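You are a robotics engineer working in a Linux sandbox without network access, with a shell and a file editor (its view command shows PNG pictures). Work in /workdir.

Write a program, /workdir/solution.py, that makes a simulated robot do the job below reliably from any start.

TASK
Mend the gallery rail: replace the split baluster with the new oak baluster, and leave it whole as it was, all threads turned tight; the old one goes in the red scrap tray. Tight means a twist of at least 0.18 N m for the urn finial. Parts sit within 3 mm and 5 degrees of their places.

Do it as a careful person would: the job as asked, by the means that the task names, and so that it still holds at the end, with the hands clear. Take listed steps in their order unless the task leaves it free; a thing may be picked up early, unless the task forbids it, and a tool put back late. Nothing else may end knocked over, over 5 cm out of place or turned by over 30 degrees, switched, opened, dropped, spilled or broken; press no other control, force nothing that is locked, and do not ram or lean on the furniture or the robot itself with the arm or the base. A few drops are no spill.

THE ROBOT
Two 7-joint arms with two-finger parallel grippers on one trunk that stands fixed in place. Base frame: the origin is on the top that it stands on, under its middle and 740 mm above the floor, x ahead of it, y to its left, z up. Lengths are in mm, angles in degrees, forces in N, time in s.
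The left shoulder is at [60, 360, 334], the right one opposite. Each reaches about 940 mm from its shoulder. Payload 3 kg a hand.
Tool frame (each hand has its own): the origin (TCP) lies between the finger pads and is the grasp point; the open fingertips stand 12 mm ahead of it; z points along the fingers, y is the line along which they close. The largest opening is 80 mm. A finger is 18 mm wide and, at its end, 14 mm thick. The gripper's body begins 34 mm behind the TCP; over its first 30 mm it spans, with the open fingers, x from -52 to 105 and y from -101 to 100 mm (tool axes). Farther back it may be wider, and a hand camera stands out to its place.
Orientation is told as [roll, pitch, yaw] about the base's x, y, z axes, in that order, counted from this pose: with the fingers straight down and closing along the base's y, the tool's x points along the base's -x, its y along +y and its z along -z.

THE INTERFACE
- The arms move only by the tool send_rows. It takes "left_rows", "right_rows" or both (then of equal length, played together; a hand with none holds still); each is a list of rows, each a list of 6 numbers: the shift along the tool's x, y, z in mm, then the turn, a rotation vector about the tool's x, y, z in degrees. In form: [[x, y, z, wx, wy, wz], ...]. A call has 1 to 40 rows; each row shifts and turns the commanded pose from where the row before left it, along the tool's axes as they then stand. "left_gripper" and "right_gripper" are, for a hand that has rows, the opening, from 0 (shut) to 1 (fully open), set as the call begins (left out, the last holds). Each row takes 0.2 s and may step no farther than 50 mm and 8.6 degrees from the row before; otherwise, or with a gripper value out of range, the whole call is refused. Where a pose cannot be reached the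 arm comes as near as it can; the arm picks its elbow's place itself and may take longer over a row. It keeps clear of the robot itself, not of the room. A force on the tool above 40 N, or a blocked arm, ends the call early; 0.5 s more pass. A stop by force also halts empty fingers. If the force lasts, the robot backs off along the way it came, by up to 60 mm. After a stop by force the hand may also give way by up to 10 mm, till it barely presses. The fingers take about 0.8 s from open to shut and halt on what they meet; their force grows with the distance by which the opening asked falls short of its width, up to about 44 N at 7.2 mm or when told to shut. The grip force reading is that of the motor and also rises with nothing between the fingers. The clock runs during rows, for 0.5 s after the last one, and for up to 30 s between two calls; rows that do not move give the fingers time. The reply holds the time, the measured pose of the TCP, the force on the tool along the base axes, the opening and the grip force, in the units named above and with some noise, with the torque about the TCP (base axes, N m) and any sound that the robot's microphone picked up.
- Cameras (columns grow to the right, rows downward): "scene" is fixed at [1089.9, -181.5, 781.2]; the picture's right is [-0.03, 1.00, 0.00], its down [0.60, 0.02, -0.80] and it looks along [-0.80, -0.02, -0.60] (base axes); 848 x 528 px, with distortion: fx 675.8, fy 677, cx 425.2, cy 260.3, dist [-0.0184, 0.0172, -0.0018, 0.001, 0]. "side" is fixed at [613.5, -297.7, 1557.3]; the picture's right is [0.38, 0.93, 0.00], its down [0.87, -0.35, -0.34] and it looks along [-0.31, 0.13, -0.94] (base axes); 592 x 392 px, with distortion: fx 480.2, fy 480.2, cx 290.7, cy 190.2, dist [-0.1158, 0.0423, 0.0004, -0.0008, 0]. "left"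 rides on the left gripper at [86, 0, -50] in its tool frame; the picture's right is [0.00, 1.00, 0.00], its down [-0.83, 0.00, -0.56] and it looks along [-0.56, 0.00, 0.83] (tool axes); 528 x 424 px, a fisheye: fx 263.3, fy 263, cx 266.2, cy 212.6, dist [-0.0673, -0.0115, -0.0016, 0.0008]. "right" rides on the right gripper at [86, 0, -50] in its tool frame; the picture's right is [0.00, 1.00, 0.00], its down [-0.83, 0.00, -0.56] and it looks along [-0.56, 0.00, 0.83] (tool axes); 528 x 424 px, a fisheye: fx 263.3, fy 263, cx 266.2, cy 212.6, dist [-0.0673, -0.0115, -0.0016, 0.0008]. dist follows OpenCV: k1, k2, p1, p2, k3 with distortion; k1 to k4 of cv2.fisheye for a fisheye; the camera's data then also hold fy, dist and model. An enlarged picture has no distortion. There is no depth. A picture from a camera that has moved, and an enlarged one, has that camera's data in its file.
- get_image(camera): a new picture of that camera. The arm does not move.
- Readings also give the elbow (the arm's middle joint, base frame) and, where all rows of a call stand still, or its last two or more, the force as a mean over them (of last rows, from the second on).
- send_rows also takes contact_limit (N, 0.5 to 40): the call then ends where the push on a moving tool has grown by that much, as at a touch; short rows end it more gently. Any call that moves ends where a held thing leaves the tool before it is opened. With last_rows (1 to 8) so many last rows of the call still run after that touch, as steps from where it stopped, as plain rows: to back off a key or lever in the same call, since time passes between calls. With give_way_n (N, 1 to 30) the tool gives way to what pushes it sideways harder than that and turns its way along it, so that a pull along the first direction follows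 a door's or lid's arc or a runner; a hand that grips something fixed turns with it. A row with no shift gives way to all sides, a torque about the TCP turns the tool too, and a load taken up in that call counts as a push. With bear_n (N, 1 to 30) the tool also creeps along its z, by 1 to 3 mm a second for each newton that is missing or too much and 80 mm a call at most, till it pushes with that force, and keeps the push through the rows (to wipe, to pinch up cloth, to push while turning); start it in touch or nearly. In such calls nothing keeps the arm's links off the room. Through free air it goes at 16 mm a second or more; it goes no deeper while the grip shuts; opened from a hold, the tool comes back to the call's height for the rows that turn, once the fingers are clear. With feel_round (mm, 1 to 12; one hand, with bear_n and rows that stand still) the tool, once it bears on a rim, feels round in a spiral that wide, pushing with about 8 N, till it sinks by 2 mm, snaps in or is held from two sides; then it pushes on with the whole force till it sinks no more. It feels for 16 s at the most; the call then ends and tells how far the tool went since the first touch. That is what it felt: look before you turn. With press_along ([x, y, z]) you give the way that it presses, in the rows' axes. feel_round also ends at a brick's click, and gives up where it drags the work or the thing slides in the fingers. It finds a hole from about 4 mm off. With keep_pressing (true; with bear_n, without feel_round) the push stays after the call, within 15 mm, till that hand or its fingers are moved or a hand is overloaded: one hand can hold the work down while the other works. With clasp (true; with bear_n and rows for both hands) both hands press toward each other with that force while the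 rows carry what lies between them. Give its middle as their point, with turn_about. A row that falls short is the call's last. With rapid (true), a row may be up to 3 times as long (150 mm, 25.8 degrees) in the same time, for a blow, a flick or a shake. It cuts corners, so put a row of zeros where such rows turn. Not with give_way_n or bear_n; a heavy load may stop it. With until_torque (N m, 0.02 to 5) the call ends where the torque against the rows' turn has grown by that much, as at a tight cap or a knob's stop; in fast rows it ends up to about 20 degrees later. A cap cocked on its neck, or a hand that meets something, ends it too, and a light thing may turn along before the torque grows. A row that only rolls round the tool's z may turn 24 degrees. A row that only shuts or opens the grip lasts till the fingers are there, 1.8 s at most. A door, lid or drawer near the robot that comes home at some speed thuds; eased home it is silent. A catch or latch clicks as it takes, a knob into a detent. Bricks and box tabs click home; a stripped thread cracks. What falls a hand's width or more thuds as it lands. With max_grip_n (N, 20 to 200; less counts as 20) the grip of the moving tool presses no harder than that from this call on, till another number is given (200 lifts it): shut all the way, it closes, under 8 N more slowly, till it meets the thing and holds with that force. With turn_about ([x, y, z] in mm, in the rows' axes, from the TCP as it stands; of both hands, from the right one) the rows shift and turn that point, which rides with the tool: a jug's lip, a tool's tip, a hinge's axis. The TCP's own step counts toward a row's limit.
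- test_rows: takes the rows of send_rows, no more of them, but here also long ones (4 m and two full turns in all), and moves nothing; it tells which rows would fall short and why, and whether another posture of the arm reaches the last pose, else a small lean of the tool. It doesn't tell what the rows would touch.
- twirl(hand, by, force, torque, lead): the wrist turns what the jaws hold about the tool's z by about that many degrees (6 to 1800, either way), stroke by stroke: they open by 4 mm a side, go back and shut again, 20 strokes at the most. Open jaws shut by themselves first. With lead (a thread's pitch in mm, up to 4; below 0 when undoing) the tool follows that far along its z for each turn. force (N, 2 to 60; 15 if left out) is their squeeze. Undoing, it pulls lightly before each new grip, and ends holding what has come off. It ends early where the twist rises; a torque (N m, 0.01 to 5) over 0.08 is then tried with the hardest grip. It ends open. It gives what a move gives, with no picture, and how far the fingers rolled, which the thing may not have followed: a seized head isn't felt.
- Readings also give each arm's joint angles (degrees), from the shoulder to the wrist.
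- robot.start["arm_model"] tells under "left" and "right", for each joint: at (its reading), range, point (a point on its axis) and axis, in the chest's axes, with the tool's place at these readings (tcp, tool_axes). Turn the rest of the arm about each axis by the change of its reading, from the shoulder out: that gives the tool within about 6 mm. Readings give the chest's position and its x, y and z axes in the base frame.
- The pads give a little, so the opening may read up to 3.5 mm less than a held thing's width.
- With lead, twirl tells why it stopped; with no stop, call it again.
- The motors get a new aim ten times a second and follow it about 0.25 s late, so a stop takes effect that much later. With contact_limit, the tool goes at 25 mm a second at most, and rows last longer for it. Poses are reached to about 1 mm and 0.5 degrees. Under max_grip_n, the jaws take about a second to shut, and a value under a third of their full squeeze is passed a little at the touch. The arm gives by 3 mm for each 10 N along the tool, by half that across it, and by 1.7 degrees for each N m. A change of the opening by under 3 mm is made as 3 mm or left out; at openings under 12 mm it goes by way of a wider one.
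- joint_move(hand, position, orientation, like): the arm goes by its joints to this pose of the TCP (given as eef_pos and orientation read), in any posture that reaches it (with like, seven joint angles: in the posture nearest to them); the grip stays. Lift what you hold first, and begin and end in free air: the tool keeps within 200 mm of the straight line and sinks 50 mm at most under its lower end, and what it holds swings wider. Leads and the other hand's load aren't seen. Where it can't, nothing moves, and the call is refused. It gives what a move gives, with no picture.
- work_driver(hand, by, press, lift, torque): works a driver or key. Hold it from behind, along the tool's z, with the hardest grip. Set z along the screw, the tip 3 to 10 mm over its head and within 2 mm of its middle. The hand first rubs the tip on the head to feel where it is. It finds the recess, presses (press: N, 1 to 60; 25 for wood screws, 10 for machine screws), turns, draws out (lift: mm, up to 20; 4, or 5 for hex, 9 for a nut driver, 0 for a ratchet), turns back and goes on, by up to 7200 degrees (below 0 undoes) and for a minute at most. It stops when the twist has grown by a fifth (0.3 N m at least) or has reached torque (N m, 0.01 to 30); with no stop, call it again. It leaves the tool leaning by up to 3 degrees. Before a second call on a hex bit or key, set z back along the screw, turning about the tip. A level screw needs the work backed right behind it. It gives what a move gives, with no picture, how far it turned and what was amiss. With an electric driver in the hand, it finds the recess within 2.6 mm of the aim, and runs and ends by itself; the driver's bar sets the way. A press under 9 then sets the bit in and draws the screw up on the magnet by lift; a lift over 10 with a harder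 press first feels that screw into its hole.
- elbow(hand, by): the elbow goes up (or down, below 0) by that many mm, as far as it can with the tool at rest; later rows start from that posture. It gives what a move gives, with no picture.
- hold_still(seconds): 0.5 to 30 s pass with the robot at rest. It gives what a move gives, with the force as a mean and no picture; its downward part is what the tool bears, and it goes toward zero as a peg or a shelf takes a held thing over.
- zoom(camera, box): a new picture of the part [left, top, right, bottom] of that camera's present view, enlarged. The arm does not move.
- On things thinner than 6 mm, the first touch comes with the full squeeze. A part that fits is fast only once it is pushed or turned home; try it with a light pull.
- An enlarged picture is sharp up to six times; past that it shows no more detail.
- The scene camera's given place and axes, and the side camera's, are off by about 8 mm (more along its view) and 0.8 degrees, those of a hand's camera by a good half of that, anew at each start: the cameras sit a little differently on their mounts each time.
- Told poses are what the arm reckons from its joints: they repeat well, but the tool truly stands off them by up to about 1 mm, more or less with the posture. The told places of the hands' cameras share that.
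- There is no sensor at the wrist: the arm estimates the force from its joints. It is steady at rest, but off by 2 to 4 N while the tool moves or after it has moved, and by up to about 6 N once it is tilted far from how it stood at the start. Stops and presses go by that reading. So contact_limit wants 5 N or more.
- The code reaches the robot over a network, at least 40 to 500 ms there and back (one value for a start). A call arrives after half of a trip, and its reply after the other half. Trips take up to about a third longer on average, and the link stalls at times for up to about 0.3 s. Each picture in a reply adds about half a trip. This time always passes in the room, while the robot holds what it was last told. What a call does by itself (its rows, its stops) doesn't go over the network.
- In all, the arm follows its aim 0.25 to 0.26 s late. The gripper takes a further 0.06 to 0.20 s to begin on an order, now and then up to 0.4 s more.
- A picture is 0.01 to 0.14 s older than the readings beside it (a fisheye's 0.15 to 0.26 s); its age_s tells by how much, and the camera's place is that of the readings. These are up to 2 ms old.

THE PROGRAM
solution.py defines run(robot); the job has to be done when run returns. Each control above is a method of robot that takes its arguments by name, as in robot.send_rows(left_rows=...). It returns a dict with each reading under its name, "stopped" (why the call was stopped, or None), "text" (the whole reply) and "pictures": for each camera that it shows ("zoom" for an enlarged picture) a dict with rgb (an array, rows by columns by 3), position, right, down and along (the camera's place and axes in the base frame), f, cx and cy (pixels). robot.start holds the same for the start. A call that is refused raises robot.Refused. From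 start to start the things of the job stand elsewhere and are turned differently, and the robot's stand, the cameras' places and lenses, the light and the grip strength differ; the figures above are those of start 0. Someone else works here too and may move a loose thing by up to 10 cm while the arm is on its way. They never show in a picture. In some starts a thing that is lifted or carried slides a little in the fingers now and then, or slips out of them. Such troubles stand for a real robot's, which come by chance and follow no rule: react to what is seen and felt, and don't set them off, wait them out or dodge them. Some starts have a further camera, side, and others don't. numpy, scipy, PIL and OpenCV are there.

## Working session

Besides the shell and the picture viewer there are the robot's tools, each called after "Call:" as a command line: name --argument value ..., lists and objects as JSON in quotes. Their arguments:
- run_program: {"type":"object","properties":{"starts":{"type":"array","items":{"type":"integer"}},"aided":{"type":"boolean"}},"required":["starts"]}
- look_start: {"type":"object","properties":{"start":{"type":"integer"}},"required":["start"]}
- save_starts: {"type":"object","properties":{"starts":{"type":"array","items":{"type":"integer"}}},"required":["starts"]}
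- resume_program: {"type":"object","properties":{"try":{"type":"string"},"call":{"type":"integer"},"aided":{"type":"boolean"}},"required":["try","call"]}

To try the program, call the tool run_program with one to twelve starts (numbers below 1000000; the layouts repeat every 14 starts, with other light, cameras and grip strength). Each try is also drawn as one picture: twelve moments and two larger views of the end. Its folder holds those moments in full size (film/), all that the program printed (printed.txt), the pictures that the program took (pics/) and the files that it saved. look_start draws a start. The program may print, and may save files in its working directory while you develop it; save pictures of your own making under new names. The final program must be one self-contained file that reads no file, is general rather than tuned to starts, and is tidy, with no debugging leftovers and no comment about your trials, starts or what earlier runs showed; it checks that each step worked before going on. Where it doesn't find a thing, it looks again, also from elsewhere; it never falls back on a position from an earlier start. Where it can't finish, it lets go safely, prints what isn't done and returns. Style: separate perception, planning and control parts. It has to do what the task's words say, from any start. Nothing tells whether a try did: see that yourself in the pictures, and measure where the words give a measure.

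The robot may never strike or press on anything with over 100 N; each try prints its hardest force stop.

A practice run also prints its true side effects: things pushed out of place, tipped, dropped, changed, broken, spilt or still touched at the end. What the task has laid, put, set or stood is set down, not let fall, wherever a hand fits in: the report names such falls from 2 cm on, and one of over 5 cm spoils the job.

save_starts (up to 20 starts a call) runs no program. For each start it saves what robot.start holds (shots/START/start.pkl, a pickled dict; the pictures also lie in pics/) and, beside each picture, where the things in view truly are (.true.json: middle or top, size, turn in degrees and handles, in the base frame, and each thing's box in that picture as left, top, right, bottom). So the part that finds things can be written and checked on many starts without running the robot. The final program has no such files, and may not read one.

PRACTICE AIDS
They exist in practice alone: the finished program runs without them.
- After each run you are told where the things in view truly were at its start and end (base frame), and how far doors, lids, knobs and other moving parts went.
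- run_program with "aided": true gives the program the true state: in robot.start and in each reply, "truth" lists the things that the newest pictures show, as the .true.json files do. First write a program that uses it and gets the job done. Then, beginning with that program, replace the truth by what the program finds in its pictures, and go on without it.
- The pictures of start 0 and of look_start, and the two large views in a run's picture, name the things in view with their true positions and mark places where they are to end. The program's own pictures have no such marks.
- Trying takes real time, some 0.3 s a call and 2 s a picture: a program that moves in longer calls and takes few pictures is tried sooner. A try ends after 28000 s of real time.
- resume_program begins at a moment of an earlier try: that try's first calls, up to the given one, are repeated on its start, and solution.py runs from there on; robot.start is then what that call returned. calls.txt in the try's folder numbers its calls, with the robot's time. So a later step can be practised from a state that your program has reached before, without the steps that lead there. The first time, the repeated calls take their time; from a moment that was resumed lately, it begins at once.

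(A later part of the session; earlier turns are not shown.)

```bash
cd /workdir && wc -l src/* dev/*.py && cat src/00_head.py src/10_models.py
```

```text
   149 src/00_head.py
   195 src/10_models.py
   276 src/20_sight.py
   104 src/25_scene.py
   279 src/30_arm.py
   181 src/35_plan.py
   197 src/40_control.py
    82 src/50_job.py
    63 dev/base.py
    41 dev/bundle.py
    40 dev/cam.py
    20 dev/e1.py
    25 dev/e2.py
    57 dev/e3.py
    47 dev/e4.py
    30 dev/e5.py
     5 dev/fake.py
    39 dev/kin.py
    16 dev/lib.py
    13 dev/mont.py
    11 dev/o1.py
    11 dev/o2.py
    13 dev/o3.py
    29 dev/o4.py
     8 dev/o5.py
    17 dev/t1.py
    12 dev/t10.py
    35 dev/t11.py
    11 dev/t12.py
    15 dev/t13.py
    22 dev/t14.py
    12 dev/t15.py
     9 dev/t2.py
    19 dev/t3.py
    35 dev/t4.py
     9 dev/t5.py
    18 dev/t6.py
    12 dev/t7.py
    18 dev/t8.py
    20 dev/t9.py
    68 dev/wrap.py
    11 dev/x1.py
    25 dev/x2.py
    20 dev/x3.py
    20 dev/x4.py
    26 dev/x5.py
    10 dev/x6.py
    12 dev/x7.py
  2387 total
"""Replace the split baluster of the gallery rail.

The rail is taken apart from the top (finials, top rail, sub rail), the split
baluster is laid in the scrap tray, the new one is set in its mortise, and the
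parts go back in the order of the assembly card.

Sections: geometry, part models, perception, planning, control, the job.
Lengths are in mm, angles in degrees, poses are 4 x 4 matrices.
"""
from collections import namedtuple
from copy import copy
from functools import cached_property
from itertools import product

import cv2
import numpy as np
from scipy import ndimage
from scipy.optimize import least_squares
from scipy.spatial.transform import Rotation

HANDS = ("left", "right")


class Trouble(Exception):
    """A step did not work as planned."""


# =============================================================================
# Geometry
# =============================================================================

X, Y, Z = np.eye(3)
FINGERS_DOWN = np.diag([-1.0, 1.0, -1.0])
CORNERS = np.array(list(product((-1, 1), repeat=3)))


def pose(position=(0, 0, 0), axes=np.eye(3)):
    T = np.eye(4)
    T[:3, :3], T[:3, 3] = axes, position
    return T


def rotation(vector):
    return Rotation.from_rotvec(vector, degrees=True).as_matrix()


def rotation_vector(R):
    return Rotation.from_matrix(R).as_rotvec(degrees=True)


def turn(axis, angle):
    return pose(axes=rotation(axis * angle))


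def flat_pose(x, y, z=0.0, yaw=0.0):
    return pose((x, y, z), rotation(Z * yaw))


def shifted(T, offset):
    return pose(T[:3, 3] + offset, T[:3, :3])


def inverse(T):
    return pose(-T[:3, :3].T @ T[:3, 3], T[:3, :3].T)


def apply(T, points):
    return np.asarray(points, float) @ T[:3, :3].T + T[:3, 3]


def twist(six):
    """The pose given by a shift and a rotation vector."""
    return pose(six[:3], rotation(six[3:]))


def untwist(T):
    return np.r_[T[:3, 3], rotation_vector(T[:3, :3])]


def heading(vector):
    return np.degrees(np.arctan2(vector[1], vector[0]))


def angle_between(a, b):
    return np.degrees(np.arctan2(np.linalg.norm(np.cross(a, b)), np.dot(a, b)))


def unit(v):
    return v / np.maximum(np.linalg.norm(v, axis=-1, keepdims=True), 1e-9)


def tool_down(position, yaw):
    return pose(position, rotation(Z * yaw) @ FINGERS_DOWN)


def interpolate(A, B, step, swing):
    """Poses on the straight way from A (left out) to B."""
    move, spin = B[:3, 3] - A[:3, 3], rotation_vector(A[:3, :3].T @ B[:3, :3])
    count = int(np.ceil(max(np.linalg.norm(move) / step, np.linalg.norm(spin) / swing, 1e-6)))
    return [pose(A[:3, 3] + move * s, A[:3, :3] @ rotation(spin * s))
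            for s in np.arange(1, count + 1) / count]


class Boxes:
    """A set of oriented boxes."""

    def __init__(self, centre=(), axes=(), half=()):
        self.centre = np.reshape(centre, (-1, 3))
        self.axes = np.reshape(axes, (-1, 3, 3))
        self.half = np.reshape(half, (-1, 3))

    @classmethod
    def spanning(cls, *spans):
        """Boxes along the axes, each given as (x0, x1, y0, y1, z0, z1)."""
        spans = np.reshape(spans, (-1, 3, 2))
        return cls(spans.mean(2), [np.eye(3)] * len(spans), np.ptp(spans, axis=2) / 2)

    def __add__(self, other):
        return Boxes(np.r_[self.centre, other.centre], np.r_[self.axes, other.axes],
                     np.r_[self.half, other.half])

    def at(self, T):
        return Boxes(apply(T, self.centre), T[:3, :3] @ self.axes, self.half)

    def distance(self, points):
        """Signed distance of points (..., 3) from each box (..., boxes)."""
        local = (points[..., None, None, :] - self.centre[:, None]) @ self.axes
        out = np.abs(local[..., 0, :]) - self.half
        return np.linalg.norm(np.maximum(out, 0), axis=-1) + np.minimum(out.max(-1), 0)

    def gap(self, poses, other):
        """Lower bound of the distance to other boxes, with these carried to each of the poses."""
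        if not len(self.half) or not len(other.half):
            return np.full(len(poses), np.inf)
        axes = poses[:, None, :3, :3] @ self.axes
        centre = self.centre @ poses[:, :3, :3].transpose(0, 2, 1) + poses[:, None, :3, 3]
        offset = (other.centre - centre[:, :, None])[..., None, :]
        overlap = np.abs(axes.transpose(0, 1, 3, 2)[:, :, None] @ other.axes)
        along_own = (np.abs(offset @ axes[:, :, None])[..., 0, :] - self.half[:, None]
                     - (overlap @ other.half[..., None])[..., 0])
        along_other = (np.abs(offset @ other.axes)[..., 0, :] - other.half
                       - (self.half[:, None, None] @ overlap)[..., 0, :])
        return np.maximum(along_own.max(-1), along_other.max(-1)).min((1, 2))

    def lowest(self, poses):
        """Height of the lowest corner at each of the poses."""
        up = poses[:, 2, :3]
        reach = (np.abs(np.einsum("ni,bij->nbj", up, self.axes)) * self.half).sum(-1)
        return (up @ self.centre.T + poses[:, 2, 3:] - reach).min(1)


# =============================================================================
# Part models
# =============================================================================

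FACETS = 28
EDGE_SPACING = 1.5


class Shape:
    """A rigid body of convex pieces, with points spread along its edges.

    edges:  point, direction and the normals of the two faces that meet there
    planes: the faces of each piece; bounds: a sphere round each piece
    """

    def __init__(self, edges=(), planes=(), bounds=()):
        self.edges = np.reshape(edges, (-1, 4, 3))
        self.planes = np.reshape(planes, (-1, FACETS + 2, 4))
        self.bounds = np.reshape(bounds, (-1, 4))

    def __add__(self, other):
        return Shape(np.r_[self.edges, other.edges], np.r_[self.planes, other.planes],
                     np.r_[self.bounds, other.bounds])

    def at(self, T):
        edges = self.edges @ T[:3, :3].T
        edges[:, 0] += T[:3, 3]
        return Shape(edges, self.planes @ inverse(T), np.c_[apply(T, self.bounds[:, :3]), self.bounds[:, 3]])

    def blank(self):
        """The same body as a mere obstacle to the view."""
        return Shape((), self.planes, self.bounds)

    def hides(self, eye, points):
        """Which of the points lie behind or inside a piece."""
        length = np.linalg.norm(points - eye, axis=1)
        rays, centres = (points - eye) / length[:, None], self.bounds[:, :3] - eye
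        aside = (centres ** 2).sum(1) - (rays @ centres.T) ** 2
        ray, piece = np.nonzero(aside < self.bounds[:, 3] ** 2)
        height = (self.planes @ np.r_[eye, 1] + 0.08)[piece]
        slope = np.einsum("npi,ni->np", self.planes[piece, :, :3], rays[ray])
        meet = -height / np.where(np.abs(slope) < 1e-9, 1e-9, slope)
        enter = np.where(slope <= -1e-9, meet, 0).max(1)
        leave = np.minimum(np.where(slope > -1e-9, meet, np.inf).min(1), length[ray])
        hidden = np.zeros(len(points), bool)
        hidden[ray[enter < leave]] = True
        return hidden


def edge_points(start, end, normal_a, normal_b):
    start, end, normal_a, normal_b = (np.reshape(v, (-1, 3)) for v in (start, end, normal_a, normal_b))
    counts = np.ceil(np.linalg.norm(end - start, axis=1) / EDGE_SPACING).astype(int)
    index = np.repeat(np.arange(len(counts)), counts)
    share = (np.arange(len(index)) - np.repeat(np.cumsum(counts) - counts, counts) + 0.5) / counts[index]
    way = (end - start)[index]
    return np.stack([start[index] + way * share[:, None], unit(way), normal_a[index], normal_b[index]], 1)


def loft(rings):
    """The solid through polygons that follow each other along z, each running anticlockwise."""
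    rings = np.array(rings, float)
    ahead = np.roll(rings, -1, 1)
    sides = unit(np.cross(ahead[1:] - rings[:-1], rings[1:] - ahead[:-1]))
    cap = np.broadcast_to(Z, sides[:1].shape)
    edges = np.r_[edge_points(rings, ahead, np.r_[-cap, sides], np.r_[sides, cap]),
                  edge_points(rings[:-1], rings[1:], sides, np.roll(sides, 1, 1))]
    planes, bounds = [], []
    for low, high, normals in zip(rings, rings[1:], sides):
        if high[0, 2] > low[0, 2]:
            corners = np.r_[low, high]
            normals = np.resize(np.r_[normals, [Z, -Z]], (FACETS + 2, 3))
            planes.append(np.c_[normals, -(normals @ corners.T).max(1)])
            bounds.append(np.r_[corners.mean(0), np.linalg.norm(corners - corners.mean(0), axis=1).max()])
    return Shape(edges, planes, bounds)


def circle(radius, z):
    angle = np.arange(FACETS) * 2 * np.pi / FACETS
    return np.c_[radius * np.cos(angle), radius * np.sin(angle), np.full(FACETS, z)]


def rectangle(x, y, z):
    return np.array([(x, y, z), (-x, y, z), (-x, -y, z), (x, -y, z)], float)


def turned(*profile):
    return loft([circle(radius, z) for radius, z in profile])


def moulded(stretch, *profile):
    """A block with this profile of half widths and heights all round, and longer along x by stretch each way."""
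    return loft([rectangle(half + stretch, half, z) for half, z in profile])


def hole(rim):
    """The rim of a hole in a top face."""
    ahead = np.roll(rim, -1, 0)
    return Shape(edge_points(rim, ahead, np.broadcast_to(Z, rim.shape), unit(np.cross(Z, ahead - rim))))


def in_a_row(shape, places):
    return sum((shape.at(flat_pose(x, 0)) for x in places), Shape())


def solid(boxes, grown=0.0):
    return sum((loft([rectangle(*half[:2], z) for z in (-half[2], half[2])]).at(pose(centre, axes))
                for centre, axes, half in zip(boxes.centre, boxes.axes, boxes.half + grown)), Shape()).blank()


MORTISES = (-112.0, -56.0, 0.0, 56.0, 112.0)
STUDS = (-168.0, 168.0)
BASE_TOP, POST_TOP, STUD_TOP = 30.0, 150.0, 189.0
BALUSTER_SEAT, TOP_RAIL_SEAT, FINIAL_SEAT = 19.0, 164.0, 182.0
TRAY_FLOOR = 4.0
THREAD_PITCH = 1.0

STUD = turned((2.9, POST_TOP), (2.9, STUD_TOP - 0.9), (2.05, STUD_TOP))
POST_SECTION = [(20, -17), (20, 17), (17, 20), (-17, 20), (-20, 17), (-20, -17), (-17, -20), (17, -20)]
FRAME = (moulded(166, (33.9, 0), (33.9, 25.6), (30.1, BASE_TOP))
         + in_a_row(hole(rectangle(7.3, 7.3, BASE_TOP)), MORTISES)
         + in_a_row(loft([[(x, y, z) for x, y in POST_SECTION] for z in (BASE_TOP, POST_TOP)]) + STUD, STUDS))
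BALUSTER = (moulded(0, (5.4, 0), (7, 1.6), (7, 11)) + moulded(0, (11, 11), (11, 29), (9, 31.4))
            + turned((7.5, 31.4), (10, 33), (10, 35.5), (5.8, 39.1), (9, 44.3), (10.6, 52), (10.2, 60), (7.8, 73),
                     (6, 87.5), (5, 101), (8.6, 102.6), (8.6, 105.1), (6, 106.5), (8.4, 113))
            + moulded(0, (9, 113), (11, 115), (11, 131)) + moulded(0, (7, 131), (7, 140.4), (5.4, 142)))
SUB_RAIL = (moulded(170, (19.1, 0), (20, 0.9), (20, 13.1), (19.1, 14)) + in_a_row(hole(rectangle(7.3, 7.3, 14)), MORTISES)
            + in_a_row(hole(circle(3.55, 14)), STUDS))
TOP_RAIL = (moulded(171.5, (23, 0), (25.55, 2.6), (25.6, 12), (23.3, 16.2), (20.6, 18))
            + in_a_row(hole(circle(3.55, 18)), STUDS))
FINIAL = turned((14.9, 0), (14.9, 3.9), (7.7, 8.7), (8.6, 12.2), (11.85, 14.9), (15.9, 19.9), (17.45, 26.75),
                (17.35, 33.9), (14.5, 37.7), (15.75, 39.95), (4.05, 48.15), (5.15, 51.9), (1.95, 55.9))
TRAY = moulded(30, (59, 0), (59, 30)) + hole(rectangle(85.3, 55.3, 30))

# A way to rest on a top: the length, width and height that the part then has, and its pose, centred and along x.
Resting = namedtuple("Resting", "size pose")
Kind = namedtuple("Kind", "name shape boxes colour restings")


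def either_way(size, T):
    return [Resting(size, T), Resting(size, turn(Z, 180) @ T)]


FRAME_KIND = Kind("frame", FRAME,
                  Boxes.spanning((-200, 200, -34, 34, 0, BASE_TOP),
                                 *[(x - 20, x + 20, -20, 20, BASE_TOP, POST_TOP) for x in STUDS],
                                 *[(x - 3, x + 3, -3, 3, POST_TOP, STUD_TOP) for x in STUDS]),
                  "wood", [])
BALUSTER_KIND = Kind("baluster", BALUSTER, Boxes.spanning((-11, 11, -11, 11, 11, 131), (-7, 7, -7, 7, 0, 142)),
                     "wood", either_way((138, 18, 14), pose((-71, 0, 11), rotation(Y * 90))))
SUB_RAIL_KIND = Kind("sub rail", SUB_RAIL, Boxes.spanning((-190, 190, -20, 20, 0, 14)),
                     "wood", [Resting((380, 40, 10), pose())])
TOP_RAIL_KIND = Kind("top rail", TOP_RAIL, Boxes.spanning((-197, 197, -25.5, 25.5, 0, 18)),
                     "wood", [Resting((394, 51, 12), pose())])
FINIAL_KIND = Kind("finial", FINIAL, Boxes.spanning((-17, 17, -17, 17, 0, 56)),
                   "wood", [Resting((32, 32, 28), pose())])
TRAY_KIND = Kind("tray", TRAY,
                 Boxes.spanning((-89, 89, -59, -55, 0, 30), (-89, 89, 55, 59, 0, 30),
                                (-89, -85, -59, 59, 0, 30), (85, 89, -59, 59, 0, 30)),
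                 "red", [Resting((178, 118, 20), pose())])


class Place:
    """A pose on the table, or one relative to whatever bears it: the frame, the tray or a hand."""

    def __init__(self, offset=None, base=None):
        self.put(offset, base)

    def put(self, offset, base=None):
        self.offset, self.base = offset, base

    @property
    def pose(self):
        return self.offset if self.base is None else self.base.pose @ self.offset


class Part(Place):
    """A thing of the job. Its offset is None while its place is unknown.

    astray: it is on the frame, but not properly in its seat; tight: its thread is
    """

    def __init__(self, name, kind, seat=None):
        super().__init__()
        self.name, self.kind, self.seat = name, kind, seat
        self.astray, self.tight = False, False

    @property
    def middle(self):
        return apply(self.pose, self.kind.boxes.centre.mean(0))

    def note(self, T):
        """Notes where it has been seen, on whatever bears it."""
        self.offset = T if self.base is None else inverse(self.base.pose) @ T
```

```bash
cd /workdir && cat src/20_sight.py
```

```text
# =============================================================================
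# Perception: pictures, and the pose of a part from its edges
# =============================================================================

CAMERA_ON_TOOL = pose((86, 0, -50), rotation(Y * -34.29) @ np.c_[Y, -X, Z])


class Mount:
    """Where a hand's camera truly sits on its tool, and how far its told place is off the arm's readings."""

    def __init__(self, drift=0.0):
        self.pose, self.drift = CAMERA_ON_TOOL, drift


class View:
    """A picture of a hand's camera. The cover is the part of the hand that blocks the view."""

    def __init__(self, picture, mount, cover=Shape()):
        self.picture, self.mount = picture, mount
        self.rgb = picture["rgb"]
        self.height, self.width = self.rgb.shape[:2]
        axes = Rotation.from_matrix(np.c_[picture["right"], picture["down"], picture["along"]]).as_matrix()
        self.tool = pose(np.array(picture["position"]) - mount.drift, axes) @ inverse(CAMERA_ON_TOOL)
        self.cover = cover

    @property
    def camera(self):
        return self.tool @ self.mount.pose

    @cached_property
    def logarithm(self):
        return np.log(cv2.GaussianBlur(self.rgb.astype(np.float32), (0, 0), 0.6) + 20)

    @cached_property
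    def colours(self):
        red, green, blue = np.moveaxis(np.log(cv2.GaussianBlur(self.rgb.astype(np.float32), (0, 0), 1) + 8), 2, 0)
        warmth, yellowness = red - green, green - blue
        return {"table": (warmth < -0.15) & (np.abs(yellowness) < 0.13),
                "wood": (warmth > 0.03) & (warmth < 0.45) & (yellowness > 0.05),
                "red": warmth > 0.45,
                "blue": (warmth < -0.15) & (yellowness < -0.35)}

    def colours_at(self, points, others=Shape()):
        """Which of the points this view shows, and which of them show each colour."""
        pixels, seen = self.project(points)
        seen[seen] = ~(self.cover.at(self.tool) + others).hides(self.camera[:3, 3], points[seen])
        u, v = np.moveaxis(np.rint(pixels * seen[..., None]).astype(int), -1, 0)
        return seen, {name: mask[v, u] & seen for name, mask in self.colours.items()}

    def project(self, points):
        """Pixels of points, and which of them lie in the picture."""
        p = self.picture
        x, y, z = np.moveaxis(apply(inverse(self.camera), points), -1, 0)
        if p.get("model") == "fisheye":
            radius = np.maximum(np.hypot(x, y), 1e-9)
            angle = np.arctan2(radius, z)
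            bent = angle * np.polyval([*p["dist"][::-1], 1], angle ** 2)
            u, v, seen = x * bent / radius, y * bent / radius, (angle < 1.3) & (bent < 0.97)
        else:
            u, v, seen = x / np.maximum(z, 1), y / np.maximum(z, 1), z > 1
        u, v = u * p["f"] + p["cx"], v * p.get("fy", p["f"]) + p["cy"]
        return np.stack([u, v], -1), seen & (u > 2) & (u < self.width - 3) & (v > 2) & (v < self.height - 3)

    def visible_edges(self, shape, others, most):
        """Points on the outline and the creases of a shape that this view shows."""
        eye = self.camera[:3, 3]
        point, _, normal_a, normal_b = shape.edges.transpose(1, 0, 2)
        sight = unit(eye - point)
        a, b = (sight * normal_a).sum(1), (sight * normal_b).sum(1)
        crease = (np.minimum(a, b) > 0) & ((normal_a * normal_b).sum(1) < 0.8)
        edges = shape.edges[(a * b < 0) | crease]
        pixels, seen = self.project(edges[:, 0])
        step = np.linalg.norm(self.project(edges[:, 0] + edges[:, 1] * EDGE_SPACING)[0] - pixels, axis=1)
        edges, step = edges[seen], step[seen]
        keep = np.diff(np.floor(np.cumsum(step) / max(4.0, step.sum() / (2 * most))), prepend=0) > 0
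        edges = edges[keep]
        return edges[~(shape.blank() + others + self.cover.at(self.tool)).hides(eye, edges[:, 0])]

    def edges_across(self, pixels, normals, reach, count=6):
        """Offsets along the normals and strengths of the clearest edges that cross them."""
        offsets = np.arange(-reach - 2, reach + 3)
        line = pixels[:, None] + normals[:, None] * offsets[:, None]
        tangents = normals[:, None, ::-1] * [1, -1]
        profile = np.mean([cv2.remap(self.logarithm, (line + tangents * k).astype(np.float32), None,
                                     cv2.INTER_LINEAR, borderMode=cv2.BORDER_REPLICATE)
                           for k in (-3, -1.5, 0, 1.5, 3)], 0)
        slope = np.linalg.norm(profile[:, 2:] - profile[:, :-2], axis=2)
        before, here, after = slope[:, :-2], slope[:, 1:-1], slope[:, 2:]
        strength = np.where((here > before) & (here >= after), here ** 2 / (here ** 2 + 0.12 ** 2), 0)
        place = offsets[2:-2] + 0.5 * (after - before) / np.maximum(2 * here - before - after, 1e-6)
        order = np.argsort(-strength * (1 - 0.3 * np.abs(offsets[2:-2]) / reach), axis=1)[:, :count]
        return np.take_along_axis(place, order, 1), np.take_along_axis(strength, order, 1)


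Fit = namedtuple("Fit", "pose match count information")


def edge_observations(views, shape, others, centre, spread):
    """For each edge point: how it moves with the pose, the picture's edges near it, and its pixels per mm."""
    found = []
    for view in views:
        edges = view.visible_edges(shape, others, 1200 // max(len(views), 2))
        if len(edges) < 8:
            continue
        points = edges[:, 0]
        pixels = view.project(points)[0]
        along = unit(view.project(points + edges[:, 1] * 0.1)[0] - pixels)
        normals = along[:, ::-1] * [1, -1]
        slide = np.stack([((view.project(points + axis * 0.1)[0] - pixels) * normals).sum(1) / 0.1
                          for axis in centre[:3, :3].T], 1)
        motion = np.c_[slide, np.radians(np.cross(apply(inverse(centre), points), slide))]
        reach = int(np.clip(2.5 * np.percentile(np.linalg.norm(motion * spread, axis=1), 80), 4, 70))
        found.append((motion, *view.edges_across(pixels, normals, reach), np.linalg.norm(slide, axis=1)))
    return [np.concatenate(column) for column in zip(*found)]


def align(observations, starts, width, prior, stiffness):
    """Draws each start onto the picture's edges; gives the best change of pose, its match and its information."""
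    motion, places, strengths, scale = observations
    fine = np.hypot(0.7, 0.15 * scale)
    change = starts
    for blur in np.r_[np.geomspace(1, 0.08, 8), 0, 0, 0]:
        tolerance = np.hypot(fine, blur * np.linalg.norm(motion * width, axis=1))
        miss = places - (change @ motion.T)[..., None]
        weights = strengths * np.exp(-0.5 * (miss / (1.5 * tolerance[:, None])) ** 2)
        best = weights.argmax(2)[..., None]
        miss, match = (np.take_along_axis(a, best, 2)[..., 0] for a in (miss, weights))
        weight = match / tolerance ** 2 * min(1.0, 150 / len(motion))
        information = (motion.T * weight[:, None]) @ motion
        pull = (weight * miss) @ motion + (prior - change) * stiffness
        change = change + np.linalg.solve(information + np.diag(stiffness), pull[..., None])[..., 0]
    winner = np.argmax(match.mean(1) - 0.002 * ((change - prior) ** 2 * stiffness).sum(1))
    return change[winner], match[winner].mean(), information[winner]


def fit_pose(views, shape, guess, spread, others=Shape(), pivot=None):
    """The pose near the guess at which the shape's edges lie best on those in the pictures.

    spread: how far the guess may be off along and about the axes of the pivot,
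    which is the guess itself unless given.
    """
    pivot = guess if pivot is None else pivot
    spread = np.array(spread, float)
    total, random = np.zeros(6), np.random.default_rng(0)
    for search, tries in ((spread, 48), (np.minimum(spread, [1.5] * 3 + [0.7] * 3), 12),
                          (np.minimum(spread, [0.4] * 3 + [0.2] * 3), 1)):
        centre = pivot @ twist(total)
        observations = edge_observations(views, shape.at(centre @ inverse(pivot) @ guess), others, centre, search)
        if not observations:
            return Fit(guess, 0.0, 0, np.zeros((6, 6)))
        starts = np.r_[np.zeros((1, 6)), random.normal(0, search, (tries - 1, 6))]
        change, match, information = align(observations, starts, search / 3, -total, spread ** -2.0)
        total = untwist(twist(total) @ twist(change))
    return Fit(pivot @ twist(total) @ inverse(pivot) @ guess, match, len(observations[0]), information)


def zoom_boxes(view, shape, others, margin, largest=190):
    """Square parts of the picture that together show the shape."""
    points = view.visible_edges(shape, others, 600)[:, 0]
    if len(points) < 8:
        return []
    pixels = view.project(points)[0]
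    pad = margin * view.picture["f"] / np.linalg.norm(points - view.camera[:3, 3], axis=1).min() + 4
    long = pixels[:, np.argmax(np.ptp(pixels, axis=0))]
    count = min(int(np.ptp(long) / largest) + 1, 3)
    groups = ((long - long.min()) / (np.ptp(long) + 1) * count).astype(int)
    boxes = []
    for group in np.unique(groups):
        low, high = pixels[groups == group].min(0), pixels[groups == group].max(0)
        side = int(np.clip((high - low).max() + 2 * pad, 70, 300))
        left, top = np.clip((low + high - side) / 2, 0, [view.width - side, view.height - side]).astype(int).tolist()
        boxes.append([left, top, left + side, top + side])
    return boxes


def solve_mount(sightings):
    """The camera's place on the tool and the frame's pose, from fits of the frame made from several tool poses.

    Each sighting is the tool's pose, the mount that the fit assumed, and the fit.
    """
    arm_error = np.diag(np.array([0.4] * 3 + [0.06] * 3) ** 2)
    first = sightings[0][2].pose
    frame = flat_pose(*first[:2, 3], 0, heading(first[:3, 0]))
    whiteners = [np.linalg.inv(np.linalg.cholesky(np.linalg.inv(fit.information + 1e-3 * np.eye(6)) + arm_error))
                 for _, _, fit in sightings]

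    def residuals(x):
        mount, found = CAMERA_ON_TOOL @ twist(x[:6]), frame @ twist(x[6:])
        misses = [whitener @ untwist(inverse(fit.pose) @ tool @ assumed @ inverse(tool @ mount) @ found)
                  for (tool, assumed, fit), whitener in zip(sightings, whiteners)]
        return np.r_[np.ravel(misses), x[:3] / 5, x[3:6] / 0.6, x[8] / 0.4, x[9:11] / 0.05]

    result = least_squares(residuals, np.zeros(12), loss="soft_l1", f_scale=2)
    misfit = np.sqrt(np.mean(result.fun[:6 * len(sightings)].reshape(-1, 6) ** 2, axis=1))
    return CAMERA_ON_TOOL @ twist(result.x[:6]), frame @ twist(result.x[6:]), misfit


# =============================================================================
# Perception: the table from above, and where things lie on it
# =============================================================================

CELL = 5.0
GRID = np.stack(np.meshgrid(np.arange(-500, 950, CELL), np.arange(-800, 800, CELL), [0.0], indexing="ij"), -1)[:, :, 0]


def on_grid(layer, points):
    index = np.rint((np.asarray(points)[..., :2] - GRID[0, 0, :2]) / CELL).astype(int)
    index = np.clip(index, 0, np.array(layer.shape) - 1)
    return layer[index[..., 0], index[..., 1]]


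def room_inside(mask):
    return (ndimage.distance_transform_edt(mask) - ndimage.distance_transform_edt(~mask)) * CELL


class Table:
    """Where the table top is, and where it has been seen bare."""

    def __init__(self):
        self.bare = np.zeros(GRID.shape[:2], bool)
        self.inside = np.full(self.bare.shape, -1000.0)

    def map(self, views):
        bare = ndimage.binary_opening(np.any([view.colours_at(GRID)[1]["table"] for view in views], 0), iterations=2)
        labels, count = ndimage.label(bare)
        if not count:
            raise Trouble("the table is not in sight")
        self.bare = labels == np.argmax(np.bincount(labels.ravel())[1:]) + 1
        outline = cv2.convexHull(np.argwhere(self.bare)[:, ::-1].astype(np.int32))
        self.inside = room_inside(cv2.fillConvexPoly(np.zeros(bare.shape, np.uint8), outline, 1) > 0)

    def depth(self, points):
        """How far points lie inside the table's edge."""
        return on_grid(self.inside, points)


def colour_layers(views, colour, height, others):
    """For a level above the table: how much it looks like a thing of that colour, and how much like the table."""
    shown, thing, table = np.zeros((3,) + GRID.shape[:2], np.float32)
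    for view in views:
        seen, colours = view.colours_at(GRID + Z * height, others)
        shown += seen
        thing += colours[colour]
        table += colours["table"]
    shown = np.maximum(shown, 1)
    return (thing - table) / shown, (np.minimum(2 * table, shown) - thing) / shown


def outline_candidates(views, colour, slabs, allowed, others=Shape(), count=4):
    """Flat poses at which slabs (length, width, height) of that colour show against the table, the best first."""
    layers = [colour_layers(views, colour, height, others) for _, _, height in slabs]
    yaws = np.arange(0, 180, 180 if slabs[0][0] == slabs[0][1] else 4)
    scores = np.zeros((len(yaws),) + allowed.shape, np.float32)
    for (length, width, _), (thing, table) in zip(slabs, layers):
        span = np.arange(-int(length / CELL / 2) - 12, int(length / CELL / 2) + 13) * CELL
        x, y = np.meshgrid(span, span, indexing="ij")
        for score, yaw in zip(scores, np.radians(yaws)):
            beyond = np.maximum(np.abs(x * np.cos(yaw) + y * np.sin(yaw)) - length / 2,
                                np.abs(y * np.cos(yaw) - x * np.sin(yaw)) - width / 2)
            for layer, kernel in ((thing, np.clip(0.5 - beyond / CELL, 0, 1)), (table, (beyond > 4) & (beyond < 20))):
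                score += cv2.filter2D(layer, -1, (kernel / kernel.sum()).astype(np.float32)) / len(slabs)
    best, found = np.where(allowed, scores.max(0), -1), []
    while len(found) < count and best.max() > 0.4:
        cell = np.unravel_index(np.argmax(best), best.shape)
        found.append(flat_pose(*GRID[cell], yaws[np.argmax(scores[:, cell[0], cell[1]])]))
        best[np.linalg.norm(GRID - GRID[cell], axis=-1) < 30] = -1
    return found


def share_of_colour(views, points, colour, others):
    """The share of these points that the views show in that colour, and how many they show at all."""
    looks = [view.colours_at(points, others) for view in views]
    shown = sum(seen.sum() for seen, _ in looks)
    return sum(colours[colour].sum() for _, colours in looks) / max(shown, 1), shown
```

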